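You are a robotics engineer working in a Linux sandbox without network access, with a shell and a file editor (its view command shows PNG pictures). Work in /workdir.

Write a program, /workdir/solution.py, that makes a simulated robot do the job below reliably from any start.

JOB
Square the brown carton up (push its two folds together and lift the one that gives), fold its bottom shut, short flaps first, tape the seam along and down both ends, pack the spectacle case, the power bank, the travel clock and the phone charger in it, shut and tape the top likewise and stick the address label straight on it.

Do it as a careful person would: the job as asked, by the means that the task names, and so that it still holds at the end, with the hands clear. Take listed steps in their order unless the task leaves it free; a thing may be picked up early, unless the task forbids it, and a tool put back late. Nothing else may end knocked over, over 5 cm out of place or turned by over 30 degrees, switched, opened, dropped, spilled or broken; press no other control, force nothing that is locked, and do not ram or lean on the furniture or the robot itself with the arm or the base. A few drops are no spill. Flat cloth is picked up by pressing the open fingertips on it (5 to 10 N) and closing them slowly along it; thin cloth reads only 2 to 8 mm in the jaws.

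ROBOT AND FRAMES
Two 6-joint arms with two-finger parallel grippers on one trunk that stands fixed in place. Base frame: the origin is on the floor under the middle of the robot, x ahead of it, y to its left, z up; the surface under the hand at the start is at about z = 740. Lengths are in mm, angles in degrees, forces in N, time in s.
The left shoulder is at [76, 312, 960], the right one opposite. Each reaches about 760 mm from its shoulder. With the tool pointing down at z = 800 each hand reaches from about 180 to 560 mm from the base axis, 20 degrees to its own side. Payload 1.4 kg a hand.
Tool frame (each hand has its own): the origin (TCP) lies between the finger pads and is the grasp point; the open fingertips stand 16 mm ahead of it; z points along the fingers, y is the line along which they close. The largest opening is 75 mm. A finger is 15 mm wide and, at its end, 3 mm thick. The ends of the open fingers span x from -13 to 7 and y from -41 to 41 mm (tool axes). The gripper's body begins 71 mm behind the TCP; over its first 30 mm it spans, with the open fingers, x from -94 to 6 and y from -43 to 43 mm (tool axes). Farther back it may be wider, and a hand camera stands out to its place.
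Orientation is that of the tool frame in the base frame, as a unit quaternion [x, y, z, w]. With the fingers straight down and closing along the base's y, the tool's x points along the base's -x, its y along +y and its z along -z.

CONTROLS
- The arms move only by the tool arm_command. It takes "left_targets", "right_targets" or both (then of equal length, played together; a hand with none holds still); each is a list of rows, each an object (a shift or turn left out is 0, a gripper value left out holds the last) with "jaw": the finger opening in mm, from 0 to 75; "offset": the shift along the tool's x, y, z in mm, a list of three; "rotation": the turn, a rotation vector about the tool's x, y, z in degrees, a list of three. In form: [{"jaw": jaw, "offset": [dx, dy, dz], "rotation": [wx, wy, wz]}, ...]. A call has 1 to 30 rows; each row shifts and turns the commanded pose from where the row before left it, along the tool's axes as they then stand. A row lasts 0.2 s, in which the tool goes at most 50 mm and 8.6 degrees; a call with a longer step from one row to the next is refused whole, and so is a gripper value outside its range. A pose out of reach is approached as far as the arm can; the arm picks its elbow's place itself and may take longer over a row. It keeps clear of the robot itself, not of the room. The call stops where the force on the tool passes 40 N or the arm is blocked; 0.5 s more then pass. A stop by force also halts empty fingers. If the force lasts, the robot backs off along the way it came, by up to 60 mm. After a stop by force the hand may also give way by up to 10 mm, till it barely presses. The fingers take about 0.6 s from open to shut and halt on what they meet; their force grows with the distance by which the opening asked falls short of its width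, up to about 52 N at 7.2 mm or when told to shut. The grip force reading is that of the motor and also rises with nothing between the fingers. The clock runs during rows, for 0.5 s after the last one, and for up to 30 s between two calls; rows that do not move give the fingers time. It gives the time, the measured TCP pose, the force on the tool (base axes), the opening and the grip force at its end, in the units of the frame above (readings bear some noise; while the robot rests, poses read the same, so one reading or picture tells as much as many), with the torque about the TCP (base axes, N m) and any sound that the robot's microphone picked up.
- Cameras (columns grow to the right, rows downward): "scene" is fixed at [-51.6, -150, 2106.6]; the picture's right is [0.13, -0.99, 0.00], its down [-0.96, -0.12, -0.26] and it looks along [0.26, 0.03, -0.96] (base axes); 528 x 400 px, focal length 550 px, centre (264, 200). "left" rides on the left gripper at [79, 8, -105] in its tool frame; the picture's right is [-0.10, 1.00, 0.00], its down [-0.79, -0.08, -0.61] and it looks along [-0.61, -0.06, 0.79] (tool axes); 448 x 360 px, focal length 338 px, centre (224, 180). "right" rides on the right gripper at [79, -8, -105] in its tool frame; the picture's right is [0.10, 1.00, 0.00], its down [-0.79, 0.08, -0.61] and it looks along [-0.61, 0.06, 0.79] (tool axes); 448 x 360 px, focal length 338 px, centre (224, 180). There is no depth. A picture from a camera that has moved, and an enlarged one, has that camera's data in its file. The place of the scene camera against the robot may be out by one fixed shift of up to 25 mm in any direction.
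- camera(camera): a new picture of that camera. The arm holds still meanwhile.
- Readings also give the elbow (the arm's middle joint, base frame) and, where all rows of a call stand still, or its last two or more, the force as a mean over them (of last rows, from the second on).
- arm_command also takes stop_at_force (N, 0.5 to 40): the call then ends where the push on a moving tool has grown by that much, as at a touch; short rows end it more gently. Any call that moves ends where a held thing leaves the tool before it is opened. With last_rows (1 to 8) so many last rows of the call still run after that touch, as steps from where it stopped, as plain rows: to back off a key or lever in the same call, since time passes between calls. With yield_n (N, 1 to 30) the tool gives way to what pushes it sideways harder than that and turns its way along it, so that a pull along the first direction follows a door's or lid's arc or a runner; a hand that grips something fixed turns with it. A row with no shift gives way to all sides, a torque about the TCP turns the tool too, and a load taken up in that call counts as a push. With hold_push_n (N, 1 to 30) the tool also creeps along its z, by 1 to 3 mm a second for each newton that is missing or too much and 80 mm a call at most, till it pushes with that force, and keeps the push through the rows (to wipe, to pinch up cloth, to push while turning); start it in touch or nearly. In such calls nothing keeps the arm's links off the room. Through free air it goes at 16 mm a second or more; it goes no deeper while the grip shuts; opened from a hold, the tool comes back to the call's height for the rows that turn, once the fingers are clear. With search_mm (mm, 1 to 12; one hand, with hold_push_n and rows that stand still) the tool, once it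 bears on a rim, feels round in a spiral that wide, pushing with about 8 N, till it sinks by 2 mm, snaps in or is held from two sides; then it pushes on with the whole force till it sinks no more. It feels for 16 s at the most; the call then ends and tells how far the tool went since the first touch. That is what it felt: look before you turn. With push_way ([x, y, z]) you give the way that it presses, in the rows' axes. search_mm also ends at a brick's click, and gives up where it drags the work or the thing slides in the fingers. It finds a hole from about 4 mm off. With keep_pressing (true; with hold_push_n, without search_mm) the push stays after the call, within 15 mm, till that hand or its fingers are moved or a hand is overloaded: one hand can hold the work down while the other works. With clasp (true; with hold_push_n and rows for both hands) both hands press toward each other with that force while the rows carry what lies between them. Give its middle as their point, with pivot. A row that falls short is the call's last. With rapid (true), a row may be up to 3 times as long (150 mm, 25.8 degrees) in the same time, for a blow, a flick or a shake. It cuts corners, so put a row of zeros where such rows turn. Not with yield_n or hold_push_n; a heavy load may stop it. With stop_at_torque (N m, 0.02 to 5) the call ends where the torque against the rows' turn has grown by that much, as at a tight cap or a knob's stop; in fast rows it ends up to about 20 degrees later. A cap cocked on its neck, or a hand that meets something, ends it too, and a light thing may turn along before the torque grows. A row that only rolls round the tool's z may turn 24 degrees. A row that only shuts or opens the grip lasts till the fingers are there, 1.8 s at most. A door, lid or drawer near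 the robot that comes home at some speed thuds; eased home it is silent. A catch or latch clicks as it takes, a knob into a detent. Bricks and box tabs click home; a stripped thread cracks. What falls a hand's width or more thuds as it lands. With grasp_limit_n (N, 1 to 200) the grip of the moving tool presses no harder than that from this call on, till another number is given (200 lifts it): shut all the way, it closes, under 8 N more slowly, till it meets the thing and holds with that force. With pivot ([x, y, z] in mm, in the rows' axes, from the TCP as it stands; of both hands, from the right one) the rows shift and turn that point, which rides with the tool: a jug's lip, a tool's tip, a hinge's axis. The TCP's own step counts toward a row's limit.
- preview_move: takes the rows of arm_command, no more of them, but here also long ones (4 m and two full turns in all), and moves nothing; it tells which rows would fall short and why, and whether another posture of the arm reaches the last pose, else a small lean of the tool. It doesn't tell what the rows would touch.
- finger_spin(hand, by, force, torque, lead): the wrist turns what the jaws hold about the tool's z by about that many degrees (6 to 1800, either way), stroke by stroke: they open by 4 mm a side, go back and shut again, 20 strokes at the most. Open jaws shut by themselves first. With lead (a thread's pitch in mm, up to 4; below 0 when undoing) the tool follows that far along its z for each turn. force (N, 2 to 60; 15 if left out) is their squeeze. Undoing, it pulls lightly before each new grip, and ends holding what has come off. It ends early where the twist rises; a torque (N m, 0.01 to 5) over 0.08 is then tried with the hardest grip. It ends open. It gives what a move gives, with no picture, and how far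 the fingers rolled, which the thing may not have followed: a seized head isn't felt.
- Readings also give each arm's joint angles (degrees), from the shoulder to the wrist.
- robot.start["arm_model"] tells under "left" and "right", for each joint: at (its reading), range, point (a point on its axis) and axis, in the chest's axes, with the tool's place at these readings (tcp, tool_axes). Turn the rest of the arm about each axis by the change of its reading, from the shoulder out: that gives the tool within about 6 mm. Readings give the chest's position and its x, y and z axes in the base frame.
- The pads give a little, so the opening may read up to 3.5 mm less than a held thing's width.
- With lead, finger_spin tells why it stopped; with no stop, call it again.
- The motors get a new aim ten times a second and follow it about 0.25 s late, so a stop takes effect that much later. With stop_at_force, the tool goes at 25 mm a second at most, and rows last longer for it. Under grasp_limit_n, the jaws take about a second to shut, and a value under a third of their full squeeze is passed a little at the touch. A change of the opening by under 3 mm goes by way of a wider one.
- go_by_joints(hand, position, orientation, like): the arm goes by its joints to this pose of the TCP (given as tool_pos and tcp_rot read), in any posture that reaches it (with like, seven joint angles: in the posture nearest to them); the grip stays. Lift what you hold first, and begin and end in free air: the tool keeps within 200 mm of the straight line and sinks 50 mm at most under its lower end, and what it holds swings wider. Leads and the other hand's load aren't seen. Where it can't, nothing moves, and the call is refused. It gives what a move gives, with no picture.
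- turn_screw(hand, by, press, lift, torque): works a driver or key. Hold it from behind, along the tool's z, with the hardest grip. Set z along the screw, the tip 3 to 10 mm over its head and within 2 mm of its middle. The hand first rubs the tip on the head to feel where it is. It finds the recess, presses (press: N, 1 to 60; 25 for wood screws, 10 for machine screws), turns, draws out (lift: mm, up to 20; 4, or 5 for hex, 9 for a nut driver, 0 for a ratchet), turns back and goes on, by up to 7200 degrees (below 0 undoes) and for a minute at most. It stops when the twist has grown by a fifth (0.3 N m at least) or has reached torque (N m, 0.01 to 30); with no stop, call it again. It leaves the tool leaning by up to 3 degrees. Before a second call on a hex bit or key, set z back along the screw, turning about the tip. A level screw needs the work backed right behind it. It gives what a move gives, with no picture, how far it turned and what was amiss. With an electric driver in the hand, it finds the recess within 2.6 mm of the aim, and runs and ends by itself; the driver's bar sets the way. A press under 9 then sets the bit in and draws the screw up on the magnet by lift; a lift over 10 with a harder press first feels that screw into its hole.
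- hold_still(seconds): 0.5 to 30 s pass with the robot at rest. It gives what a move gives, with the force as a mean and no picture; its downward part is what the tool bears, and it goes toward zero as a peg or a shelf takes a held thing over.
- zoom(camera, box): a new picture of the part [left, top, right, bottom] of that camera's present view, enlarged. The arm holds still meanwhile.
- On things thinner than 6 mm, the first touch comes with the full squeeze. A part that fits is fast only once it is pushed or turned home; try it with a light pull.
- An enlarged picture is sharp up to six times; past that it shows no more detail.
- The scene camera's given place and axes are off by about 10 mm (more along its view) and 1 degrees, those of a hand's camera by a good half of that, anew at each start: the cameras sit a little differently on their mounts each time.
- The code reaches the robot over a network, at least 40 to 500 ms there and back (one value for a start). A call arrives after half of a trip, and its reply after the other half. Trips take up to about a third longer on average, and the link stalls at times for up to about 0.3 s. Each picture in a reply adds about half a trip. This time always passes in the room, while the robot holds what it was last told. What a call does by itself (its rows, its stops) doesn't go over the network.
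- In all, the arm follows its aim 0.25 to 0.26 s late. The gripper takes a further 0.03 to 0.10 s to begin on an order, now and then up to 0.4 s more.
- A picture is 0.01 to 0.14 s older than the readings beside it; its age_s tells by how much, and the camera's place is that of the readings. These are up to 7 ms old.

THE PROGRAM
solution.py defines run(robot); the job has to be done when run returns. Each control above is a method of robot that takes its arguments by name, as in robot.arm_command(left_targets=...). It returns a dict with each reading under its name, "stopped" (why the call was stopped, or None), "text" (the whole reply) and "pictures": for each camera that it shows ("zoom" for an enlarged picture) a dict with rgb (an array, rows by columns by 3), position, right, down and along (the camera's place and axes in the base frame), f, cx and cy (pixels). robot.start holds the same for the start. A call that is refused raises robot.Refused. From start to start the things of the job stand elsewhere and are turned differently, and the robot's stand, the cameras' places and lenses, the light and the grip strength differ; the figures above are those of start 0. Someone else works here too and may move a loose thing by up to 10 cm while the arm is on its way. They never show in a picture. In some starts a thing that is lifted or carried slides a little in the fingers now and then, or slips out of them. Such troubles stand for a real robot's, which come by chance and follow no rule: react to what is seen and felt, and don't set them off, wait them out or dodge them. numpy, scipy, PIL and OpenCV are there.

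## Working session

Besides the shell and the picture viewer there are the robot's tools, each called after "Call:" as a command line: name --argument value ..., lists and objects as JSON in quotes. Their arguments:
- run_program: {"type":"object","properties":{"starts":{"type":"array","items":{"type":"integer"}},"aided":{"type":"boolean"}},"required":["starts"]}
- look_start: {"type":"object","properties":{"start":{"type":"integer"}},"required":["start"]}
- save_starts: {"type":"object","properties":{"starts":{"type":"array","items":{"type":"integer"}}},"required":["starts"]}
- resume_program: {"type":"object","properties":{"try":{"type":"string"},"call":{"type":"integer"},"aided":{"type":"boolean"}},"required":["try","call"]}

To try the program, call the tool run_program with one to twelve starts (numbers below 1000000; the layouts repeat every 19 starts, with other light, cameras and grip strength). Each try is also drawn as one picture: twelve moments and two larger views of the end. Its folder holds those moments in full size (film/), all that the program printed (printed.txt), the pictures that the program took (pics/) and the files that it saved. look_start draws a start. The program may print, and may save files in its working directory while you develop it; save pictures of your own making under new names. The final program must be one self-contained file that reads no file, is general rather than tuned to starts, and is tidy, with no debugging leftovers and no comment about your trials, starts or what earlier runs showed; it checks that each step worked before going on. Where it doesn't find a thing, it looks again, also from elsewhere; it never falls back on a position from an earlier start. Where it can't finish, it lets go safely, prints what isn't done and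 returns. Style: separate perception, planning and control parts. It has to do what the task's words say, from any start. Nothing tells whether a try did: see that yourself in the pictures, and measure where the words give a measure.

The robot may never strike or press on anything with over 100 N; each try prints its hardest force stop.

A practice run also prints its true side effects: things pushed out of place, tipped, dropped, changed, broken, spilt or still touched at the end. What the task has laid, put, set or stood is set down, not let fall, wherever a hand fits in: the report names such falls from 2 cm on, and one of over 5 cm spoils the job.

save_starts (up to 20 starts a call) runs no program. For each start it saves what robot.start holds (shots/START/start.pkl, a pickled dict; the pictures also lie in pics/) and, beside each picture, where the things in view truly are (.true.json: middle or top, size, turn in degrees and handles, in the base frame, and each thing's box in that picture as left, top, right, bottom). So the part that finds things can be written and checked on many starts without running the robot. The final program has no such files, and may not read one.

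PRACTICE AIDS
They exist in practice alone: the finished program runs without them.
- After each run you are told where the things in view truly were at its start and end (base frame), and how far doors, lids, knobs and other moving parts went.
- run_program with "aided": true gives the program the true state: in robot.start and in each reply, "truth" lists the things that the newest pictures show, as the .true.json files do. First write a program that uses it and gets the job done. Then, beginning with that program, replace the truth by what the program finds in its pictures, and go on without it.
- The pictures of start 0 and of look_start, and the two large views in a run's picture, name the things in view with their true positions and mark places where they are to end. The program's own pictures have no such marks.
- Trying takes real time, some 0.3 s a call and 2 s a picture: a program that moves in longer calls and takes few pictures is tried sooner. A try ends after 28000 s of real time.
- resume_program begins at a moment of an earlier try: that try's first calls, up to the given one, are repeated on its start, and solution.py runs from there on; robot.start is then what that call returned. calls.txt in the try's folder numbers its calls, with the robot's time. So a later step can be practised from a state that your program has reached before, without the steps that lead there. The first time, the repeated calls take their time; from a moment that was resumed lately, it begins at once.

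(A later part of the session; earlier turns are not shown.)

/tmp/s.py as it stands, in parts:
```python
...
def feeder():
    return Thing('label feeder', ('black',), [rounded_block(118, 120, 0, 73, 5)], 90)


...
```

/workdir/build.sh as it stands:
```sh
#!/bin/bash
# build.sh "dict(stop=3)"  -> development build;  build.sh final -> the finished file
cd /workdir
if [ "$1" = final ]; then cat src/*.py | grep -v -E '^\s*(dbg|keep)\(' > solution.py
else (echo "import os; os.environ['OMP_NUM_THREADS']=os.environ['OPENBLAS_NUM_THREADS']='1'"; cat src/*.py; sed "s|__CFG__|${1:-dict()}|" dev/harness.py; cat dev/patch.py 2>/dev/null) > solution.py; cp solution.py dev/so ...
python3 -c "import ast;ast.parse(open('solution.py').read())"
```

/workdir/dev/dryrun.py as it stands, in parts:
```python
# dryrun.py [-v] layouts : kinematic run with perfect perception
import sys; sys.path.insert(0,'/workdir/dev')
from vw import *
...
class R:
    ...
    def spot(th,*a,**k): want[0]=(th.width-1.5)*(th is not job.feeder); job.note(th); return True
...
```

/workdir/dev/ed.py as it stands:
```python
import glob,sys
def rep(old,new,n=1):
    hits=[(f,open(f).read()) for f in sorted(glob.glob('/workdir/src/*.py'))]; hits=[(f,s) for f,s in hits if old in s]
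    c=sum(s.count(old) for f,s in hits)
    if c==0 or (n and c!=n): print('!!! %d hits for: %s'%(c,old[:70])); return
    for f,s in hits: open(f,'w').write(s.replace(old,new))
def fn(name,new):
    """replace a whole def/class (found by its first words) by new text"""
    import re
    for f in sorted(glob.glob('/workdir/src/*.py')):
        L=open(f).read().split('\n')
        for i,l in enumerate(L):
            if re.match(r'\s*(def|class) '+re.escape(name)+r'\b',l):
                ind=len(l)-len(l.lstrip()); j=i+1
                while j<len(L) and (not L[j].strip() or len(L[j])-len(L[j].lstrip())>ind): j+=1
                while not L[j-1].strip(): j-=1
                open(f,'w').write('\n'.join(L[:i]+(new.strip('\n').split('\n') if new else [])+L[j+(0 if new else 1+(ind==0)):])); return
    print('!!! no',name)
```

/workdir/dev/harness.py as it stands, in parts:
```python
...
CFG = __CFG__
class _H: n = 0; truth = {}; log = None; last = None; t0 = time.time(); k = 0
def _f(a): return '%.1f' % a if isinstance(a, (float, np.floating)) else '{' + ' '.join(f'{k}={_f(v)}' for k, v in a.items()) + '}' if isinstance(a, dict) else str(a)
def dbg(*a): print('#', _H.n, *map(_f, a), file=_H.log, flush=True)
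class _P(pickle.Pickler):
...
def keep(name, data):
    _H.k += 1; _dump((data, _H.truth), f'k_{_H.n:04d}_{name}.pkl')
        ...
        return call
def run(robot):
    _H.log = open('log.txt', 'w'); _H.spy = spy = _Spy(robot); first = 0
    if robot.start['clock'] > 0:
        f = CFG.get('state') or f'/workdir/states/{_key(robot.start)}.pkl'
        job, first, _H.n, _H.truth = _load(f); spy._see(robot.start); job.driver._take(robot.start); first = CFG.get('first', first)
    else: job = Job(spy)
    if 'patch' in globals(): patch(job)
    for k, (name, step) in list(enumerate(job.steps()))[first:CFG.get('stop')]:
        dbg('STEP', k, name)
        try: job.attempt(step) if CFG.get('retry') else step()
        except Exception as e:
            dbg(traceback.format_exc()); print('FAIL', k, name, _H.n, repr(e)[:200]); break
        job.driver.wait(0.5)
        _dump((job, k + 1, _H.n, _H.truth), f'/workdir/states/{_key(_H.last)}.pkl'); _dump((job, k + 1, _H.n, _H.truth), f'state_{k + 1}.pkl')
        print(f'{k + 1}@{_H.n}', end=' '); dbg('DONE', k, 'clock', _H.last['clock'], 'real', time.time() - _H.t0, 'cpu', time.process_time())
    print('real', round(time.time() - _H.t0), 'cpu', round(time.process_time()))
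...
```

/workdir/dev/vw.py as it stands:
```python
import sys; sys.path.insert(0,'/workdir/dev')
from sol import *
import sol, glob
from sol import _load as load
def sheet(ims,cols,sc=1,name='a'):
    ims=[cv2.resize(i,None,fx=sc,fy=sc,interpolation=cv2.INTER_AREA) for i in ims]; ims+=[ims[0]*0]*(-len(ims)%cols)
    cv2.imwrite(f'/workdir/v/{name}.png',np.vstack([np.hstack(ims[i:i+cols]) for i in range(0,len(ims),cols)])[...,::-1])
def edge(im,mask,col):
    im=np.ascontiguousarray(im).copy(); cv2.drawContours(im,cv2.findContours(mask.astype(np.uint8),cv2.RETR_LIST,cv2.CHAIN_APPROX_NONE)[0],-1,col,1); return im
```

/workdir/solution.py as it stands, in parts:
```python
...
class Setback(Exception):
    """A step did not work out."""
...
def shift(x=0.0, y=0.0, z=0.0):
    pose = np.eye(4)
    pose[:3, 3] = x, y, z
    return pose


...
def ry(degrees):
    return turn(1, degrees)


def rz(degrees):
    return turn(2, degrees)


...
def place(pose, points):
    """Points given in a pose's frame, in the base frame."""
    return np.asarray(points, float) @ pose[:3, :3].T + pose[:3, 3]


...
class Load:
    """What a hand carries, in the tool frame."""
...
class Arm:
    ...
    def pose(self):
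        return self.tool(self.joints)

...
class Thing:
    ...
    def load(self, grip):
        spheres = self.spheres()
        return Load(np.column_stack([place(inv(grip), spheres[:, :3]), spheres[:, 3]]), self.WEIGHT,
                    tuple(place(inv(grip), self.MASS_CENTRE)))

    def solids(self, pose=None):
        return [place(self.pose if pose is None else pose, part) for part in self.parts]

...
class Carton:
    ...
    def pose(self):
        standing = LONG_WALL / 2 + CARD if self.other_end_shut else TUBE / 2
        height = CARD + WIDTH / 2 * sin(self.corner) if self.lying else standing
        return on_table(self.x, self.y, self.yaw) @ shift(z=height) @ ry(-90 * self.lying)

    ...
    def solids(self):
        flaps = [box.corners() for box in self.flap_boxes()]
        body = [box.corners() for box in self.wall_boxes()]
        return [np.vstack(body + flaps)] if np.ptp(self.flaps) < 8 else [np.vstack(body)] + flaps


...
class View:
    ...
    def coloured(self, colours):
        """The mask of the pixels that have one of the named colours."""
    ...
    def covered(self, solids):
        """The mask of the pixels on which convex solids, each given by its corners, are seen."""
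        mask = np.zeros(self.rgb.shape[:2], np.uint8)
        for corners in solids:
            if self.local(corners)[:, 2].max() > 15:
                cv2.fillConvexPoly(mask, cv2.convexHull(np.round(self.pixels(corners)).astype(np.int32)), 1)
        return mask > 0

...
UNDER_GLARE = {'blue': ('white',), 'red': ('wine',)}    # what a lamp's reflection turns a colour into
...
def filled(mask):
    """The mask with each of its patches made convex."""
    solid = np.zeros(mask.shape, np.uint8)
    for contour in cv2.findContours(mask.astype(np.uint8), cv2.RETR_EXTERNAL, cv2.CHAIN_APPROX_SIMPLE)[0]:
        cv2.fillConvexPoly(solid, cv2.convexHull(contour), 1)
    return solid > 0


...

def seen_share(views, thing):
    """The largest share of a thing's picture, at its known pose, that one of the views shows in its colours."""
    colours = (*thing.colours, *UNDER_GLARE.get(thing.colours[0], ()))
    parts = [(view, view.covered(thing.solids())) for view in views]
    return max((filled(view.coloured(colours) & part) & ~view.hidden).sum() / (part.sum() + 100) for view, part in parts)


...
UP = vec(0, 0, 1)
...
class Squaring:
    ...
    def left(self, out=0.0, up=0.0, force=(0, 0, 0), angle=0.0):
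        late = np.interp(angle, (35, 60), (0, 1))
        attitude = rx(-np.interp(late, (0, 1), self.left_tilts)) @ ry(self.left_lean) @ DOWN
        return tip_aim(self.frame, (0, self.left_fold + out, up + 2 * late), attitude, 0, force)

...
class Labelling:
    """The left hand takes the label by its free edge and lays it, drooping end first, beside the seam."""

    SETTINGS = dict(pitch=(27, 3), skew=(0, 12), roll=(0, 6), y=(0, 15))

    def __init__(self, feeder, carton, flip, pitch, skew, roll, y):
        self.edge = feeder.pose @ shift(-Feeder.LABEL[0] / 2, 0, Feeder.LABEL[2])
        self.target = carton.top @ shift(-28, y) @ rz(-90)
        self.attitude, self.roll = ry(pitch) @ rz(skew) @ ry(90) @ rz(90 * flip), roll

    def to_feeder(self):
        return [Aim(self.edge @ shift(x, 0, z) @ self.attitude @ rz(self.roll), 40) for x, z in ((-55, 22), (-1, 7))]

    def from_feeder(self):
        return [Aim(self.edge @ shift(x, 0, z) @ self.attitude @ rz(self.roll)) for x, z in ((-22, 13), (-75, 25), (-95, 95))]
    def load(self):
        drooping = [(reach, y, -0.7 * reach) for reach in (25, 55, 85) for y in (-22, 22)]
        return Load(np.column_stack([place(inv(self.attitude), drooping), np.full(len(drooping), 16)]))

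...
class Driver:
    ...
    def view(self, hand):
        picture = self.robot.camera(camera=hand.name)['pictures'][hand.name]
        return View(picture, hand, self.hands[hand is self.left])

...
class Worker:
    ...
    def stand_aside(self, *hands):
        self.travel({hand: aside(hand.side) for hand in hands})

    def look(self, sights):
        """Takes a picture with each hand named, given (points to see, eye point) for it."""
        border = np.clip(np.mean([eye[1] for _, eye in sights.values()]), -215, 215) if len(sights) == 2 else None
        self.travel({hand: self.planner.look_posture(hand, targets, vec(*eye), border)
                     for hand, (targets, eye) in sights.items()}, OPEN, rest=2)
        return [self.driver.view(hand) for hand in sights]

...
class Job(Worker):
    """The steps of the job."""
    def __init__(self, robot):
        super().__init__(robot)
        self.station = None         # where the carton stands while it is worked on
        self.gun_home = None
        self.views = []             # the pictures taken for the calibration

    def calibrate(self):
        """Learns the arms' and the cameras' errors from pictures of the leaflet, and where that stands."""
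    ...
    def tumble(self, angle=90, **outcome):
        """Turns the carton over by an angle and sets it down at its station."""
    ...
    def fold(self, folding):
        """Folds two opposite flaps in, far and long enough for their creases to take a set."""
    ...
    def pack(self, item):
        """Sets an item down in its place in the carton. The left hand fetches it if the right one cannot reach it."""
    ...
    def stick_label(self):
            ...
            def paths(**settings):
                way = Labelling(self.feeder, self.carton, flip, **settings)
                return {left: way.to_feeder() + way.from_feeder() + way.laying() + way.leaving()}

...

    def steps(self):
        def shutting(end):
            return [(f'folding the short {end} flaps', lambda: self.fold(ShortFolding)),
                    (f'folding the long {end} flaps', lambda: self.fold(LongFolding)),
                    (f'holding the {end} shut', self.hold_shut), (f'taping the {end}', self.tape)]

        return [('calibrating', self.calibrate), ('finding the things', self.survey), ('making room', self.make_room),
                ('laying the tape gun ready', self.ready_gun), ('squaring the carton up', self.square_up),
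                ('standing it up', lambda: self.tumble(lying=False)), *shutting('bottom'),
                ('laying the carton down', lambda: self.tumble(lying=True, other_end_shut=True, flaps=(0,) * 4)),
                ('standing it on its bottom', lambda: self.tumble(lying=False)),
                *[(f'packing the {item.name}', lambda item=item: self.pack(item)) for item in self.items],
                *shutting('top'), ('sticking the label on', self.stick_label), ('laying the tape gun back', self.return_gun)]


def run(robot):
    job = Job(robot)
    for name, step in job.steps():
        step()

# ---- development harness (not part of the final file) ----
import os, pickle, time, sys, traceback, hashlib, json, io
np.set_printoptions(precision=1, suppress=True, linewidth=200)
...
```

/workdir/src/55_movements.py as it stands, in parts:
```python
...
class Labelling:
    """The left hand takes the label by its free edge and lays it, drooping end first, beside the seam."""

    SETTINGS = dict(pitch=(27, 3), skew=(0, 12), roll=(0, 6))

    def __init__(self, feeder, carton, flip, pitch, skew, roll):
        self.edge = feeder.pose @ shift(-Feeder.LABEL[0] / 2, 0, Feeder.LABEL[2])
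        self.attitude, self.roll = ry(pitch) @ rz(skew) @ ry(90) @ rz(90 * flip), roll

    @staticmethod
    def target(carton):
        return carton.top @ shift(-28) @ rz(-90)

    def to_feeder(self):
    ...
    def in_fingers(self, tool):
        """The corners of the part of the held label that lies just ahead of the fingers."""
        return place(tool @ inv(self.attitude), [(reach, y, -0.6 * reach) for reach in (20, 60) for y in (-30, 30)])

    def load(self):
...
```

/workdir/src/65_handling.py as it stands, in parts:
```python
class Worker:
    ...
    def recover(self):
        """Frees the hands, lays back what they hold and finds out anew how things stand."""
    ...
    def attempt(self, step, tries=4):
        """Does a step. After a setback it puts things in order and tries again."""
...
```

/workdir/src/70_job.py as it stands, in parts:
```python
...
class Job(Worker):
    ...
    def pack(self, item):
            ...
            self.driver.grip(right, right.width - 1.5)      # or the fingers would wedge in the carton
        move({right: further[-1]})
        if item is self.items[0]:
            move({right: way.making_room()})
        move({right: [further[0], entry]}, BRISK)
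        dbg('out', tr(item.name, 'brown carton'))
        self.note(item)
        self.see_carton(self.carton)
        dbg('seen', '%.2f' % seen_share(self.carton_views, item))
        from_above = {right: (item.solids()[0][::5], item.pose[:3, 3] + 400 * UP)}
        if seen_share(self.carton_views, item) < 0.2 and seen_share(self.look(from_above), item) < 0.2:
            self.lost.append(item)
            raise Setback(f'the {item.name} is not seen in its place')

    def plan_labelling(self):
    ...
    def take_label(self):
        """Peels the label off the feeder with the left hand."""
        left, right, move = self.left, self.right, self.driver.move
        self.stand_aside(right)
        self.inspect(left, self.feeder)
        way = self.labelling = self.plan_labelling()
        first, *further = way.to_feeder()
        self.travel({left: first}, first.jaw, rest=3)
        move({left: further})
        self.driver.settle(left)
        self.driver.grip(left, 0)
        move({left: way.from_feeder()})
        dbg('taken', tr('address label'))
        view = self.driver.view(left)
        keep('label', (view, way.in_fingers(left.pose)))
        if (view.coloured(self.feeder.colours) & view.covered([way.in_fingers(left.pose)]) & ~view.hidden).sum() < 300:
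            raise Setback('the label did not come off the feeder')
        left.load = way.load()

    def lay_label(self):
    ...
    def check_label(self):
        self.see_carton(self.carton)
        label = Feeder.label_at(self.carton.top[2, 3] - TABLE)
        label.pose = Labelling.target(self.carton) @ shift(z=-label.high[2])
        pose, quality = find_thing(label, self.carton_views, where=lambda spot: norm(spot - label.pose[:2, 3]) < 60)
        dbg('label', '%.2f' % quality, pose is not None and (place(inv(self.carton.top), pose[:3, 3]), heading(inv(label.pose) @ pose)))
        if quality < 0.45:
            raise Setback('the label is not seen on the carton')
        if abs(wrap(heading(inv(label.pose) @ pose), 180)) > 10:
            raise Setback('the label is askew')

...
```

```bash
cd /workdir && cat > /tmp/e.py <<'EOF'
import sys; sys.path.insert(0,'/workdir/dev')
from ed import *
rep('''skew=(0, 12), roll=(0, 6))

    def __init__(self, feeder, carton, flip, pitch, skew, roll):''','''skew=(0, 12), roll=(0, 6), y=(0, 15))

    def __init__(self, feeder, flip, pitch, skew, roll, y):''')
rep('''        self.attitude, self.roll = ry(pitch) @ rz(skew) @ ry(90) @ rz(90 * flip), roll

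    @staticmethod
    def target(carton):
        return carton.top @ shift(-28) @ rz(-90)
''','''        self.attitude, self.roll, self.y = ry(pitch) @ rz(skew) @ ry(90) @ rz(90 * flip), roll, y

    def target(self, carton):
        return carton.top @ shift(-28, self.y) @ rz(-90)
''')
rep('Labelling(self.feeder, self.carton, flip,','Labelling(self.feeder, flip,',2)
rep('Labelling.target(self.carton)','self.labelling.target(self.carton)')
rep('''        """The corners of the part of the held label that lies just ahead of the fingers."""
        return place(tool @ inv(self.attitude), [(reach, y, -0.6 * reach) for reach in (20, 60) for y in (-30, 30)])
''','''        """The corners of the part of the held label that droops ahead of the fingers."""
        return place(tool @ inv(self.attitude), [(reach, y, -0.7 * reach) for reach in (25, 85) for y in (-30, 30)])
''')
rep('''        view = self.driver.view(left)
        keep('label', (view, way.in_fingers(left.pose)))
        if (view.coloured(self.feeder.colours) & view.covered([way.in_fingers(left.pose)]) & ~view.hidden).sum() < 300:
            raise Setback('the label did not come off the feeder')
        left.load = way.load()
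''','''        left.load, held = way.load(), way.in_fingers(left.pose)
        views = self.look({right: (held, held.mean(axis=0) + (30, -200, 220))})
        dbg('held', '%.2f' % seen_share(views, held, self.feeder.colours))
        keep('label', (views, held))
        if seen_share(views, held, self.feeder.colours) < 0.15 and self.spot(self.feeder, views, near=50):
            left.load = Load()
            raise Setback('the label did not come off the feeder')
''')
fn('seen_share','''
def seen_share(views, corners, colours):
    """The largest share of a solid's picture that one of the views shows in certain colours."""
    colours = (*colours, *UNDER_GLARE.get(colours[0], ()))
    parts = [(view, view.covered([corners])) for view in views]
    return max((filled(view.coloured(colours) & part) & ~view.hidden).sum() / (part.sum() + 100) for view, part in parts)
''')
rep('''        dbg('seen', '%.2f' % seen_share(self.carton_views, item))
        from_above = {right: (item.solids()[0][::5], item.pose[:3, 3] + 400 * UP)}
        if seen_share(self.carton_views, item) < 0.2 and seen_share(self.look(from_above), item) < 0.2:
            self.lost.append(item)
            raise Setback(f'the {item.name} is not seen in its place')
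''','''        self.check_packed(item)

    def check_packed(self, item):
        corners, = item.solids()
        dbg('seen', '%.2f' % seen_share(self.carton_views, corners, item.colours))
        if seen_share(self.carton_views, corners, item.colours) < 0.2:
            from_above = self.look({self.right: (corners[::5], item.pose[:3, 3] + 400 * UP)})
            if seen_share(from_above, corners, item.colours) < 0.2:
                self.lost.append(item)
                raise Setback(f'the {item.name} is not seen in its place')
''')
rep('''        self.views = []             # the pictures taken for the calibration
''','''        self.views = []             # the pictures taken for the calibration
        self.labelling = None
''')
fn('steps','''
    def steps(self):
        def shutting(end):
            return [(f'folding the short {end} flaps', lambda: self.fold(ShortFolding)),
                    (f'folding the long {end} flaps', lambda: self.fold(LongFolding)), (f'taping the {end}', self.tape)]

        return [('calibrating', self.calibrate), ('finding the things', self.survey), ('making room', self.make_room),
                ('laying the tape gun ready', self.ready_gun), ('squaring the carton up', self.square_up),
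                ('standing it up', lambda: self.tumble(lying=False)), *shutting('bottom'),
                ('laying the carton down', lambda: self.tumble(lying=True, other_end_shut=True, flaps=(0,) * 4)),
                ('standing it on its bottom', lambda: self.tumble(lying=False)),
                *[(f'packing the {item.name}', lambda item=item: self.pack(item)) for item in self.items],
                *shutting('top'), ('taking the label', self.take_label), ('sticking the label on', self.lay_label),
                ('laying the tape gun back', self.return_gun), ('checking the label', self.check_label),
                ('taking the hands clear', lambda: self.stand_aside(*self.hands))]

    def give_up(self):
        """Lets go safely and leaves the place as tidy as it can."""
        for act in (self.recover, *[self.return_gun] * (self.gun_home is not None), lambda: self.stand_aside(*self.hands)):
            with suppress(Setback, self.driver.robot.Refused):
                act()
''')
fn('run','''
def run(robot):
    job = Job(robot)
    steps = job.steps()
    for number, (_, step) in enumerate(steps):
        try:
            job.attempt(step)
        except Setback as setback:
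            job.give_up()
            print(f'Stopped, as {setback}. Not done: ' + ', '.join(name for name, _ in steps[number:]) + '.')
            return
    print('The carton is packed, taped and labelled.')
''')
rep('import re\n','import re\nfrom contextlib import suppress\n')
s=open('dev/harness.py').read()
s=s.replace("def dbg(*a): print('#', _H.n, *map(_f, a), file=_H.log, flush=True)","def dbg(*a, echo=False):\n    print('#', _H.n, *map(_f, a), file=_H.log, flush=True)\n    if echo: print('<%d %s>' % (_H.n, str(a[1])[:60]), end=' ')")
s=s.replace("job.attempt(step) if CFG.get('retry') else step()","job.attempt(step, CFG.get('tries', 3))")
open('dev/harness.py','w').write(s)
EOF
python3 /tmp/e.py; grep -n "views = self.see_carton\|= self.see_carton" src/*.py; ./build.sh; python3 -m pyflakes solution.py 2>/dev/null | head; cat dev/dryrun.py
```

```text
# dryrun.py [-v] layouts : kinematic run with perfect perception
import sys; sys.path.insert(0,'/workdir/dev')
from vw import *
V='-v' in sys.argv
def truth(st):
    T={}
    for f in glob.glob(f'/workdir/shots/{st}/pics/*.true.json')+glob.glob(f'/workdir/shots/{st}/*.true.json'):
        d=json.load(open(f))
        for t in (d if isinstance(d,list) else d['things']): T[t['name']]=t
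    return T
class R:
    Refused=KeyError
def dry(st):
    T=truth(st); r=R(); r.start=pickle.load(open(f'/workdir/shots/{st}/start.pkl','rb')); job=Job(r); d=job.driver; P=job.planner; out=[]; cur=['']
    def note(*a): out.append(f'{cur[0]}:'+' '.join(map(sol._f,a)))
    def dbg(*a):
        if len(a)>2 and isinstance(a[-2],dict) and (V or a[-1]>4): note(*a)
        if a[0]=='shift plan' and (V or a[2].min()>4): note(*a)
    sol.dbg=dbg; sol.keep=lambda *a:0
    worst={}
    def play(tracks,rest=0):
        for aims in zip(*tracks.values()):
            for h,a in zip(tracks,aims):
                h.command=h.command_for(a); h.read=h.goal-sag(h.side,h.goal,h.effort)
                if a.jaw is not None: h.width=h.jaw=a.jaw
            for h in tracks:
                o=P.other(h); q=h.goal+h.effort/STIFFNESS
                for k,v in (('lim',min(h.margin(q),h.margin(h.goal))),('arm',min(P.arm_gap(h,q,None,o.goal+o.effort/STIFFNESS),P.arm_gap(h,h.goal))),('body',P.room_gap(h,q,None,set(P.obstacles)-{'robot'}))):
                    if v<0: worst[cur[0],h.name[0],k]=min(worst.get((cur[0],h.name[0],k),0),v)
    d.play=play; d.get_in_step=lambda h:0; d.wait=lambda s:0; d.view=lambda h:None; d.settle=lambda *a,**k:0
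    def grip(h,o): h.width=o or want[0]; h.aim=replace(h.aim,jaw=None); want[0]=0; return h.width
    d.grip=grip; want=[0]
    def spot(th,*a,**k): want[0]=(th.width-1.5)*(th is not job.feeder); job.note(th); return True
    job.spot=spot
    def roll(aims,*a,**k): d.move({job.right:aims}); d.sounds[:]=['snap']
    job.roll=roll
    sol.find_carton=lambda e,*a,**k:(e,1)
    if 'patch_dry' in globals(): patch_dry(job)
    c=T['brown carton inside']; yaw=c['yaw']+90; F=on_table(*c['top'][:2],yaw)@shift(45,0); job.note(Carton(*place(F,(0,-75,0))[:2],yaw))
    for th in job.items+[job.feeder]:
        t=T.get(th.name) or dict(centre=(230,330),yaw=0); th.pose=on_table(*t['centre'][:2],t['yaw']+90); job.note(th)
    t=T.get('red tape gun'); job.gun.pose=(on_table(*t['centre'][:2],t['yaw']) if t else F@shift(38,-398)@rz(5))@shift(141.5,-51); job.note(job.gun); job.gun_home=job.gun.pose
    l=T['carton leaflet']['centre'] if 'carton leaflet' in T else (F[0,3]+230,F[1,3]-65); job.leaflet=Box(facing((l[0]-18,l[1],883),(-cos(21),0,sin(21)),(0,0,1)),vec(168,235,2))
    job.table=TableTop.__new__(TableTop); job.table.outline=np.array([[(x,y)] for x,y in ((l[0]-400,l[1]-540),(l[0],l[1]-540),(l[0],l[1]+580),(l[0]-400,l[1]+580))],np.float32)
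    P.obstacles['leaflet']=[job.leaflet]; P.obstacles['unseen back']=[Box(shift(job.leaflet.pose[0,3]+210,0,1000),vec(100,1500,900))]
    job.lay_out(); t0=time.process_time()
    for k,(name,step) in list(enumerate(job.steps()))[2:int(os.environ.get('STOP',99))]:
        if str(k) in os.environ.get('SKIP','').split(','):
            if k in (8,18): job.note(replace(job.carton,flaps=(90,)*4))
            continue
        cur[0]=k
        try: step()
        except Setback as e:
            note('FAIL',e,[f.name for f in traceback.extract_tb(e.__traceback__)][1:],traceback.extract_tb(e.__traceback__)[1].lineno); break
    print(f'== {st} flat {F[0,3]:.0f},{F[1,3]:.0f}/{yaw:.0f} st {job.station[0]:.0f} cpu {time.process_time()-t0:.0f}',' '.join(f'{a}{b}-{c}{v:.0f}' for (a,b,c),v in worst.items()))
    for o in out: print('   ',o[:230])
if os.path.exists('/workdir/dev/drypatch.py'): exec(open('/workdir/dev/drypatch.py').read())
for st in [a for a in sys.argv[1:] if a[0]!='-']: dry(int(st))
```

```bash
cd /workdir && python3 - <<'EOF'
s=open('dev/dryrun.py').read()
s=s.replace("    sol.find_carton=lambda e,*a,**k:(e,1)\n","    sol.find_carton=lambda e,*a,**k:(e,1); sol.taped_share=sol.seen_share=lambda *a:1; sol.find_thing=lambda t,*a,**k:(t.pose,1)\n")
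s=s.replace("    def dbg(*a):","    def dbg(*a,**k):")
s=s.replace("        try: step()\n","        try: step(); os.environ.get('REC') and job.recover()\n")
open('dev/dryrun.py','w').write(s)
EOF
ls dev/drypatch.py dev/patch.py 2>/dev/null; time REC=1 python3 dev/dryrun.py 9
```

```text
== 9 flat 340,-145/0 st 405 cpu 113 7r-lim-2
    5:tumble {middle=-12.8 short_by=-5.4 x=-4.8 z=-2.4 turning_x=39.8 yaw=-11.2} 52.0 l7J4=86 l1*J4=-88 r7J4=85 pen17.7
    5:tumble {middle=-13.4 short_by=8.0 x=5.6 z=-0.4 turning_x=-18.1 yaw=-11.8} 27.5 l7J4=83 l1*J4=-85 pen20.2
    6:fold {x=-34.0 left_lean=1.6 right_lean=-12.2 left_tilt=11.4 right_tilt=6.3} 12.6  pen9.0
    7:fold {y=12.4 left_tilt=44.2 left_lean=-19.5 first_tilt=59.3 last_tilt=42.8 first_lean=11.6 last_lean=10.8} 12.9 r2J4=85 r4*J4=85 pen0.3
    10:tumble {middle=-12.8 short_by=1.5 x=-9.8 z=-11.1 turning_x=33.2 yaw=-7.4} 38.9 l1*J4=-83 l5s28:s label=7 r1s12:table=3 pen20.2
    11:packing spectacle case {yaw=3.8} 10.6 r0J6=115
    12:packing power bank {yaw=4.6} 31.4 r0J6=116
    13:packing travel clock {yaw=3.4} 8.4 r2J6=115
    14:packing phone charger {yaw=3.1} 7.1 r0J6=115
    15:fold {x=-26.0 left_lean=-0.8 right_lean=-0.6 left_tilt=8.9 right_tilt=6.6} 7.4  pen6.5
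    16:fold {y=10.1 left_tilt=41.5 left_lean=-19.6 first_tilt=35.9 last_tilt=41.4 first_lean=10.5 last_lean=10.4} 20.9 r2s30:leaflet=3 pen0.0
    18:label 1 {pitch=25.3 skew=12.1 roll=0.1 y=-6.7} 4.3 l12J6=-114
real	1m53.938s
user	1m53.654s
sys	0m0.164s
```

Call:
run_program --starts '[0,4,12,16]' --aided true

```text
start 0: the program ran to its end; ended at 365 s after 174 calls; force stops 1, the hardest at 40 N; side effects: lost carton back is still touched; lost case is still touched; picture: runs/093_start0/film.png
truly, at the start (base frame, mm): spectacle case middle [346.0, 208.0, 757.0], turned -148.0 degrees; brown carton inside top [226.0, -117.0, 818.0], turned -85.0 degrees; power bank middle [306.0, 68.0, 751.0], turned -61.0 degrees; travel clock middle [428.0, 79.0, 753.0], turned 6.0 degrees; phone charger middle [523.0, 230.0, 754.0], turned -112.0 degrees; address label middle [530.0, 94.0, 815.0], turned -96.0 degrees; brown carton left wall middle [267.0, -78.0, 748.0], turned to 2.0 degrees (shut 90.0, open 0.0); brown carton back wall middle [283.0, -262.0, 751.0], turned to 178.0 degrees (shut 90.0, open 0.0); brown carton front top flap middle [359.0, -105.0, 742.0], turned to 0.0 degrees (shut 90.0, open 0.0); brown carton left top flap middle [352.0, -70.0, 748.0], turned to 0.0 degrees (shut 90.0, open 0.0); brown carton back top flap middle [372.0, -254.0, 751.0], turned to 0.0 degrees (shut 90.0, open 0.0); brown carton left bottom flap middle [183.0, -85.0, 748.0], turned to 0.0 degrees (shut 90.0, open 0.0); brown carton front bottom flap middle [182.0, -120.0, 742.0], turned to 0.0 degrees (shut 90.0, open 0.0); brown carton back bottom flap middle [195.0, -270.0, 751.0], turned to 0.0 degrees (shut 90.0, open 0.0); carton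 leaflet middle [569.0, -210.0, 883.0], turned -90.0 degrees; label feeder middle [556.0, 91.0, 777.0], turned -96.0 degrees
truly, at the end (base frame, mm): brown carton middle [357.0, 76.0, 742.0], turned -102.0 degrees; spectacle case middle [446.0, 212.0, 759.0], turned -124.0 degrees; brown carton inside top [314.0, 85.0, 819.0], turned -102.0 degrees; power bank middle [384.0, 317.0, 751.0], turned -134.0 degrees; travel clock middle [271.0, 241.0, 753.0], turned -72.0 degrees; phone charger middle [523.0, 230.0, 754.0], turned -112.0 degrees; address label middle [530.0, 94.0, 815.0], turned -96.0 degrees; brown carton left wall middle [365.0, 112.0, 762.0], turned to 12.2 degrees (shut 90.0, open 0.0); brown carton right wall middle [318.0, -104.0, 758.0], turned to 12.2 degrees (shut 90.0, open 0.0); brown carton right top flap middle [401.0, -122.0, 758.0], turned to 0.0 degrees (shut 90.0, open 0.0); brown carton left top flap middle [448.0, 94.0, 761.0], turned to 0.8 degrees (shut 90.0, open 0.0); brown carton back wall middle [326.0, -67.0, 777.0], turned to 167.8 degrees (shut 90.0, open 0.0); brown carton left bottom flap middle [282.0, 130.0, 761.0], turned to 0.3 degrees (shut 90.0, open 0.0); brown carton back top flap middle [413.0, -86.0, 777.0], turned to 0.3 degrees (shut 90.0, open 0.0); brown carton right bottom flap middle [235.0, -85.0, 757.0], turned to 0.1 degrees (shut 90.0, open 0.0); brown carton front top flap middle [444.0, 57.0, 742.0], turned to -0.0 degrees (shut 90.0, open 0.0)
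truly, parts that move: brown carton left wall turns from 90 (shut) to 0 (open) degrees: 2 at the start, 2 to 69.8 on the way, 12.2 at the end; brown carton back wall turns from 90 (shut) to 0 (open) degrees: 178 at the start, 110.2 to 178 on the way, 167.8 at the end; brown carton front top flap turns from 90 (shut) to 0 (open) degrees: 0 at the start, 0 to 0.4 on the way, -0 at the end; brown carton left top flap turns from 90 (shut) to 0 (open) degrees: 0 at the start, 0 to 0.8 on the way, 0.8 at the end; brown carton back top flap turns from 90 (shut) to 0 (open) degrees: 0 at the start, 0 to 0.3 on the way, 0.3 at the end; brown carton left bottom flap turns from 90 (shut) to 0 (open) degrees: 0 at the start, -2.9 to 6.4 on the way, 0.3 at the end; brown carton front bottom flap turns from 90 (shut) to 0 (open) degrees: 0 at the start, 0 to 0.8 on the way, 0.8 at the end; brown carton back bottom flap turns from 90 (shut) to 0 (open) degrees: 0 at the start, 0 to 9.6 on the way, 0.3 at the end
1@42 2@61 3@96 4@113 <133 the fingers slid off the fold> <173 the carton sprang back> <174 stopped in row 19 (right hand): the force on the tool passed> FAIL 4 squaring the carton up 174 Setback('stopped in row 19 (right hand): the force on the tool passed its limit at 40 N (the readings are from after the stop); the commanded pose is now the measured one')
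real 258 cpu 29

start 4: the program ran to its end; ended at 414 s after 214 calls; force stops 0; side effects: lost carton is still touched; picture: runs/093_start4/film.png
truly, at the start (base frame, mm): brown carton middle [370.0, -259.0, 742.0], turned -101.0 degrees; spectacle case middle [428.0, 152.0, 757.0], turned -109.0 degrees; brown carton inside top [326.0, -250.0, 818.0], turned -101.0 degrees; power bank middle [299.0, -6.0, 751.0], turned 149.0 degrees; travel clock middle [418.0, -35.0, 753.0], turned 119.0 degrees; phone charger middle [609.0, 191.0, 754.0], turned -96.0 degrees; address label middle [589.0, 67.0, 815.0], turned -86.0 degrees; brown carton left bottom flap middle [293.0, -208.0, 748.0], turned to 0.0 degrees (shut 90.0, open 0.0); brown carton left wall middle [376.0, -225.0, 748.0], turned to 2.0 degrees (shut 90.0, open 0.0); brown carton front bottom flap middle [282.0, -242.0, 742.0], turned to 0.0 degrees (shut 90.0, open 0.0); brown carton left top flap middle [460.0, -241.0, 748.0], turned to 0.0 degrees (shut 90.0, open 0.0); brown carton front top flap middle [457.0, -276.0, 742.0], turned to 0.0 degrees (shut 90.0, open 0.0); brown carton back bottom flap middle [253.0, -389.0, 751.0], turned to 0.0 degrees (shut 90.0, open 0.0); brown carton back wall middle [340.0, -406.0, 751.0], turned to 178.0 degrees (shut 90.0, open 0.0); carton leaflet middle [598.0, -236.0, 883.0], turned -87.0 degrees; brown carton back top flap middle [427.0, -423.0, 751.0], turned to 0.0 degrees (shut 90.0, open 0.0)
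truly, at the end (base frame, mm): brown carton middle [379.0, -219.0, 742.0], turned -101.0 degrees; spectacle case middle [428.0, 152.0, 757.0], turned -109.0 degrees; brown carton inside top [335.0, -210.0, 818.0], turned -101.0 degrees; travel clock middle [415.0, 260.0, 753.0], turned 177.0 degrees; phone charger middle [609.0, 191.0, 754.0], turned -96.0 degrees; address label middle [589.0, 67.0, 815.0], turned -86.0 degrees; brown carton left wall middle [386.0, -185.0, 748.0], turned to 2.0 degrees (shut 90.0, open 0.0); brown carton right wall middle [342.0, -401.0, 744.0], turned to 2.0 degrees (shut 90.0, open 0.0); brown carton left top flap middle [469.0, -201.0, 748.0], turned to 0.0 degrees (shut 90.0, open 0.0); brown carton right top flap middle [425.0, -417.0, 744.0], turned to -0.0 degrees (shut 90.0, open 0.0); brown carton left bottom flap middle [302.0, -168.0, 748.0], turned to 0.0 degrees (shut 90.0, open 0.0); brown carton back wall middle [349.0, -366.0, 751.0], turned to 178.0 degrees (shut 90.0, open 0.0); brown carton front top flap middle [466.0, -237.0, 742.0], turned to 0.0 degrees (shut 90.0, open 0.0); brown carton back top flap middle [436.0, -383.0, 751.0], turned to 0.0 degrees (shut 90.0, open 0.0); brown carton front bottom flap middle [292.0, -201.0, 742.0], turned to 0.0 degrees (shut 90.0, open 0.0); brown carton back bottom flap middle [262.0, -348.0, 751.0], turned to 0.0 degrees (shut 90.0, open 0.0)
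truly, parts that move: brown carton left bottom flap turns from 90 (shut) to 0 (open) degrees: 0 at the start, 0 to 0 on the way, 0 at the end; brown carton left wall turns from 90 (shut) to 0 (open) degrees: 2 at the start, 2 to 10.9 on the way, 2 at the end; brown carton front bottom flap turns from 90 (shut) to 0 (open) degrees: 0 at the start, 0 to 0 on the way, 0 at the end; brown carton left top flap turns from 90 (shut) to 0 (open) degrees: 0 at the start, 0 to 0 on the way, 0 at the end; brown carton front top flap turns from 90 (shut) to 0 (open) degrees: 0 at the start, 0 to 0 on the way, 0 at the end; brown carton back bottom flap turns from 90 (shut) to 0 (open) degrees: 0 at the start, 0 to 0 on the way, 0 at the end; brown carton back wall turns from 90 (shut) to 0 (open) degrees: 178 at the start, 169.1 to 178 on the way, 178 at the end; brown carton back top flap turns from 90 (shut) to 0 (open) degrees: 0 at the start, 0 to 0 on the way, 0 at the end
1@80 2@99 3@135 4@151 <164 stopped in row 9 (left hand): the arm was blocked (hand on s> <191 stopped in row 3 (left hand): the arm was blocked (hand on s> <214 stopped in row 6 (left hand): the arm was blocked (hand on s> FAIL 4 squaring the carton up 214 Setback('stopped in row 6 (left hand): the arm was blocked (hand on something outside); the commanded pose is now the measured one')
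real 278 cpu 36

start 12: the program ran to its end; ended at 873 s after 361 calls; force stops 0; side effects: none; picture: runs/093_start12/film.png
truly, at the start (base frame, mm): brown carton middle [490.0, -195.0, 742.0], turned -90.0 degrees; spectacle case middle [369.0, 173.0, 757.0], turned 14.0 degrees; brown carton inside top [445.0, -195.0, 818.0], turned -90.0 degrees; power bank middle [445.0, 24.0, 751.0], turned 100.0 degrees; travel clock middle [546.0, 218.0, 753.0], turned -15.0 degrees; phone charger middle [571.0, 114.0, 754.0], turned 31.0 degrees; address label middle [660.0, 70.0, 815.0], turned -90.0 degrees; brown carton left bottom flap middle [405.0, -160.0, 748.0], turned to 0.0 degrees (shut 90.0, open 0.0); brown carton front bottom flap middle [401.0, -195.0, 742.0], turned to 0.0 degrees (shut 90.0, open 0.0); brown carton left wall middle [490.0, -160.0, 748.0], turned to 2.0 degrees (shut 90.0, open 0.0); brown carton back bottom flap middle [401.0, -345.0, 751.0], turned to 0.0 degrees (shut 90.0, open 0.0); brown carton back wall middle [490.0, -345.0, 751.0], turned to 178.0 degrees (shut 90.0, open 0.0); brown carton left top flap middle [575.0, -160.0, 748.0], turned to 0.0 degrees (shut 90.0, open 0.0); brown carton front top flap middle [579.0, -195.0, 742.0], turned to 0.0 degrees (shut 90.0, open 0.0); brown carton back top flap middle [579.0, -345.0, 751.0], turned to 0.0 degrees (shut 90.0, open 0.0); carton leaflet middle [718.0, -260.0, 883.0], turned -90.0 degrees
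truly, at the end (base frame, mm): brown carton middle [339.0, -131.0, 866.0], turned -88.0 degrees; spectacle case middle [369.0, 173.0, 757.0], turned 14.0 degrees; brown carton inside top [416.0, -128.0, 911.0], turned -88.0 degrees; power bank middle [448.0, 256.0, 751.0], turned 1.0 degrees; travel clock middle [546.0, 218.0, 753.0], turned -15.0 degrees; phone charger middle [571.0, 114.0, 754.0], turned 31.0 degrees; address label middle [660.0, 70.0, 815.0], turned -90.0 degrees; brown carton right bottom flap middle [420.0, -204.0, 910.0], turned to 94.2 degrees (shut 90.0, open 0.0); brown carton front bottom flap middle [377.0, -130.0, 917.0], turned to 90.5 degrees (shut 90.0, open 0.0); brown carton left bottom flap middle [412.0, -56.0, 910.0], turned to 95.1 degrees (shut 90.0, open 0.0); brown carton right wall middle [420.0, -242.0, 866.0], turned to 88.5 degrees (shut 90.0, open 0.0); brown carton left wall middle [412.0, -18.0, 866.0], turned to 88.5 degrees (shut 90.0, open 0.0); brown carton back bottom flap middle [455.0, -130.0, 917.0], turned to 90.3 degrees (shut 90.0, open 0.0); brown carton right top flap middle [420.0, -242.0, 782.0], turned to 0.0 degrees (shut 90.0, open 0.0); brown carton back wall middle [493.0, -129.0, 866.0], turned to 91.5 degrees (shut 90.0, open 0.0); brown carton left top flap middle [412.0, -18.0, 782.0], turned to -0.0 degrees (shut 90.0, open 0.0)
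truly, parts that move: brown carton left bottom flap turns from 90 (shut) to 0 (open) degrees: 0 at the start, 0 to 155.1 on the way, 95.1 at the end; brown carton front bottom flap turns from 90 (shut) to 0 (open) degrees: 0 at the start, 0 to 90.6 on the way, 90.5 at the end; brown carton left wall turns from 90 (shut) to 0 (open) degrees: 2 at the start, 2 to 135 on the way, 88.5 at the end; brown carton back bottom flap turns from 90 (shut) to 0 (open) degrees: 0 at the start, 0 to 90.6 on the way, 90.3 at the end; brown carton back wall turns from 90 (shut) to 0 (open) degrees: 178 at the start, 45 to 178 on the way, 91.5 at the end; brown carton left top flap turns from 90 (shut) to 0 (open) degrees: 0 at the start, 0 to 0 on the way, -0 at the end; brown carton front top flap turns from 90 (shut) to 0 (open) degrees: 0 at the start, -3.1 to 0.8 on the way, 0.3 at the end; brown carton back top flap turns from 90 (shut) to 0 (open) degrees: 0 at the start, 0 to 4.2 on the way, 1.2 at the end
1@41 2@60 3@77 4@96 5@130 6@142 7@171 8@188 <243 the strip has gaps> <296 the strip has gaps> <361 the strip has gaps> FAIL 8 taping the bottom 361 Setback('the strip has gaps')
real 670 cpu 58

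start 16: the program ran to its end; ended at 1124 s after 386 calls; force stops 0; side effects: none; picture: runs/093_start16/film.png
truly, at the start (base frame, mm): spectacle case middle [288.0, 232.0, 757.0], turned 174.0 degrees; brown carton inside top [295.0, -195.0, 818.0], turned -90.0 degrees; power bank middle [216.0, 51.0, 751.0], turned 1.0 degrees; travel clock middle [511.0, 181.0, 753.0], turned -37.0 degrees; phone charger middle [401.0, 166.0, 754.0], turned -56.0 degrees; address label middle [510.0, 70.0, 815.0], turned -90.0 degrees; brown carton left wall middle [340.0, -160.0, 748.0], turned to 2.0 degrees (shut 90.0, open 0.0); brown carton left bottom flap middle [255.0, -160.0, 748.0], turned to 0.0 degrees (shut 90.0, open 0.0); brown carton front bottom flap middle [251.0, -195.0, 742.0], turned to 0.0 degrees (shut 90.0, open 0.0); brown carton left top flap middle [425.0, -160.0, 748.0], turned to 0.0 degrees (shut 90.0, open 0.0); brown carton front top flap middle [429.0, -195.0, 742.0], turned to 0.0 degrees (shut 90.0, open 0.0); brown carton back wall middle [340.0, -345.0, 751.0], turned to 178.0 degrees (shut 90.0, open 0.0); brown carton back bottom flap middle [251.0, -345.0, 751.0], turned to 0.0 degrees (shut 90.0, open 0.0); carton leaflet middle [568.0, -260.0, 883.0], turned -90.0 degrees; brown carton back top flap middle [429.0, -345.0, 751.0], turned to 0.0 degrees (shut 90.0, open 0.0); label feeder middle [536.0, 70.0, 777.0], turned -90.0 degrees
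truly, at the end (base frame, mm): brown carton middle [324.0, -127.0, 866.0], turned -87.0 degrees; spectacle case middle [288.0, 232.0, 757.0], turned 174.0 degrees; brown carton inside top [401.0, -123.0, 911.0], turned -87.0 degrees; power bank middle [216.0, 51.0, 751.0], turned 1.0 degrees; travel clock middle [511.0, 181.0, 753.0], turned -37.0 degrees; phone charger middle [401.0, 166.0, 754.0], turned -56.0 degrees; address label middle [510.0, 70.0, 815.0], turned -90.0 degrees; brown carton right bottom flap middle [405.0, -199.0, 911.0], turned to 92.6 degrees (shut 90.0, open 0.0); brown carton right wall middle [406.0, -237.0, 866.0], turned to 88.3 degrees (shut 90.0, open 0.0); brown carton front bottom flap middle [362.0, -125.0, 917.0], turned to 90.5 degrees (shut 90.0, open 0.0); brown carton back bottom flap middle [440.0, -126.0, 917.0], turned to 90.2 degrees (shut 90.0, open 0.0); brown carton left bottom flap middle [397.0, -52.0, 910.0], turned to 94.3 degrees (shut 90.0, open 0.0); brown carton left wall middle [396.0, -14.0, 866.0], turned to 88.3 degrees (shut 90.0, open 0.0); brown carton right top flap middle [406.0, -237.0, 782.0], turned to 0.5 degrees (shut 90.0, open 0.0); brown carton back wall middle [478.0, -124.0, 866.0], turned to 91.7 degrees (shut 90.0, open 0.0); brown carton front top flap middle [324.0, -127.0, 778.0], turned to -0.1 degrees (shut 90.0, open 0.0)
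truly, parts that move: brown carton left wall turns from 90 (shut) to 0 (open) degrees: 2 at the start, 2 to 135.1 on the way, 88.3 at the end; brown carton left bottom flap turns from 90 (shut) to 0 (open) degrees: 0 at the start, 0 to 154.6 on the way, 94.3 at the end; brown carton front bottom flap turns from 90 (shut) to 0 (open) degrees: 0 at the start, 0 to 90.5 on the way, 90.5 at the end; brown carton left top flap turns from 90 (shut) to 0 (open) degrees: 0 at the start, 0 to 1.2 on the way, 0.8 at the end; brown carton front top flap turns from 90 (shut) to 0 (open) degrees: 0 at the start, -2.1 to 0.8 on the way, -0.1 at the end; brown carton back wall turns from 90 (shut) to 0 (open) degrees: 178 at the start, 45 to 178 on the way, 91.7 at the end; brown carton back bottom flap turns from 90 (shut) to 0 (open) degrees: 0 at the start, -1.5 to 90.4 on the way, 90.2 at the end; brown carton back top flap turns from 90 (shut) to 0 (open) degrees: 0 at the start, -3.4 to 2.2 on the way, 1.2 at the end
1@43 2@62 3@63 4@82 <98 stopped in row 3 (left hand): the arm was blocked; the comma> 5@138 <160 the carton did not turn over> <169 the hands missed the carton> 6@187 7@216 8@233 <266 the tape did not run on> <329 the strip has gaps> <386 the strip has gaps> FAIL 8 taping the bottom 386 Setback('the strip has gaps')
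real 848 cpu 118
```

```bash
cd /workdir; dev/g 093 0 | sed -n '/squaring {/,$p' | grep -v File | cut -c1-150 | head -42; echo; dev/g 093 4 'cal |squaring|levels|contact|^# 1[56][0-9] [0-9]|!!' 150
```

```text
# 116 squaring {x=18.6 left_tilt=33.5 left_late_tilt=50.8 left_lean=9.7 right_tilt=33.9 right_lean=-8.6} 5.6 
# 119 levels [-5.7 202.1 4.1 -1.4 -202.3 2.7]
# 126 contact [-6.2 202.2 3.8 0.8 -163.2 10.3]
# 127 0.0 145.6 [-4.6 204.3 4.6 3.1 -163.1 11.4] carton 266,-90,742 y-84 t0
# 128 10 145.8 [-3.9 204.5 4.8 0.6 -160.3 34.2] carton 265,-90,742 y-84 t0 lw:11
# 129 18 146.1 [-3.6 204.7 4.4 -0.5 -154.8 54.1] carton 266,-89,742 y-84 t0 lw:19
# 130 28 148.5 [-2.8 204.6 5. 0.8 -152.6 66.4] bbf:6 carton 266,-89,746 y-84 t2 lw:18
# 131 40 153.6 [-2.8 205.4 7.9 0.4 -150.3 83.6] bbf:10 carton 266,-88,755 y-84 t6 lw:15
# 132 60 169.0 [-3.2 209.7 4.5 22.1 -133.4 122.4] bbf:6 carton 271,-78,775 y-81 t16 lbf:-3 lw:5
# 133 75 174.2 [-2.7 210.4 4.8 52.9 -118.6 142.2] carton 283,-78,775 y-75 t15 lw:15
# 133 SETBACK the fingers slid off the fold | square_up:2030
# 139 carton 0.88 309,-157/15.6 c4.2 f[0 0 0 0] err [3.9 0.1 -0.3] | carton 285,-85,742 y-75 t0 lw:4
# 142 carton 0.73 307,-156/14.3 c4.2 f[0 0 0 0] err [3.9 1.8 -0.3] | carton 285,-85,742 y-75 t0 lw:4
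# 142 squaring {x=25.6 left_tilt=27.9 left_late_tilt=52.8 left_lean=14.9 right_tilt=31.0 right_lean=-8.0} 22.2 l3s16:table=1 l3s16:le case=1
# 146 levels [-3.6 200.3 4.9 -1.2 -197.7 0.7]
# 155 contact [-3.8 200.5 4.8 1.3 -165.5 10. ]
# 156 0.0 146.8 [-3.4 203.2 5.5 2.8 -165.5 11.3] carton 280,-66,742 y-74 t0 lw:5
# 157 10 147.0 [-2. 204. 5.1 1.1 -161.5 37.2] carton 281,-64,742 y-76 t0 lw:14
# 158 18 145.7 [-0.6 203.5 5.5 -0.8 -156.6 51.9] carton 281,-64,742 y-76 t0 lw:20
# 159 28 144.8 [-0.2 203. 5.6 -0.7 -148.6 70.4] carton 282,-64,742 y-76 t0 lw:28
# 160 40 149.9 [1. 203.1 5.6 6.6 -141.8 91.5] carton 285,-63,747 y-75 t2 lw:31
# 161 60 129.2 [17.3 190.2 11.1 0.3 -84.7 129. ] carton 300,-72,748 y-77 t3 lw:67
# 162 75 133.4 [17. 190.3 11.5 -0.8 -50.1 143.6] carton 302,-70,773 y-77 t14 lw:62
# 163 90 134.5 [17.3 191.3 10.7 2.7 -29.9 145.2] carton 305,-67,782 y-76 t19 lw:64
# 167 over [-13.4 343.4 140.3 -6.1 98.1 70.4] carton 301,46,742 y-86 t0 lw:24
171 arm l[233,202,884] w75 r[348,-233,945] w75 carton 301,46,742 y-87 t0 lw:23 !! left hand out of reach, approached as far as the arm can: row 1 (row
# 173 carton 0.77 308,-41/3.3 c23.4 f[0 0 0 0] err [2.8 -18.4 -0.3] | carton 301,46,742 y-87 t0 lw:23
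# 173 SETBACK the carton sprang back | square_up:2046
174 arm l[383,191,828] w75 r[338,-207,794] w75 carton 357,76,742 y-102 t0 lw:12 !! right hand out of reach, approached as far as the arm can: row 19 (
# 174 SETBACK stopped in row 19 (right hand): the force on the tool passed its limit at 40 N (the readings are from after the stop); the commanded pos

# 41 cal 3138 0.90 [574.9 -202.2 882.1] [169.4 199.1 2. ] [-9.2 -0.2 3.9] {name=carton leaflet centre=[598.0, -236.0, 883.0] size=[420.0, 145.0, 287.0
# 79 cal 15885 0.75 [576.2 -212.7 881.1] [166.4 216.9 2. ] [-9.3 -0.5 3.6] {name=carton leaflet centre=[598.0, -236.0, 883.0] size=[420.0, 145.0, 287.
# 154 squaring {x=-0.1 left_tilt=35.0 left_late_tilt=51.5 left_lean=-7.2 right_tilt=35.0 right_lean=-8.1} 0.9 
# 157 levels [-4.2 199.9 0.2 -0.2 -203.9 -0.4]
# 163 contact [-4.5 200.2 -0.2 1.7 -169.8 7.2]
164 arm l[389,-145,766] w0 r[326,-509,763] w0 carton 373,-246,742 y-101 t0 !! stopped in row 9 (left hand): the arm was blocked (hand on something out
# 176 squaring {x=-0.1 left_tilt=35.0 left_late_tilt=51.5 left_lean=-7.2 right_tilt=35.0 right_lean=-8.0} 0.9 
# 179 levels [-5.2 199.2 -0.2 -0.7 -202.5 -0.6]
# 188 contact [-4.4 200.2 -0.6 2.4 -169.9 9.8]
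191 arm l[394,-132,766] w0 r[331,-488,803] w0 carton 377,-234,742 y-102 t0 !! stopped in row 3 (left hand): the arm was blocked (hand on something out
# 201 squaring {x=-0.1 left_tilt=35.0 left_late_tilt=51.5 left_lean=-7.2 right_tilt=35.0 right_lean=-8.1} 0.9 
# 204 levels [-3.4 201.4 -0.7 0.1 -202.4 -0. ]
# 212 contact [-3.4 200.8 -0.2 3.6 -168. 8.5]
214 arm l[399,-118,765] w0 r[333,-480,782] w0 carton 379,-219,742 y-101 t0 !! stopped in row 6 (left hand): the arm was blocked (hand on something out
```

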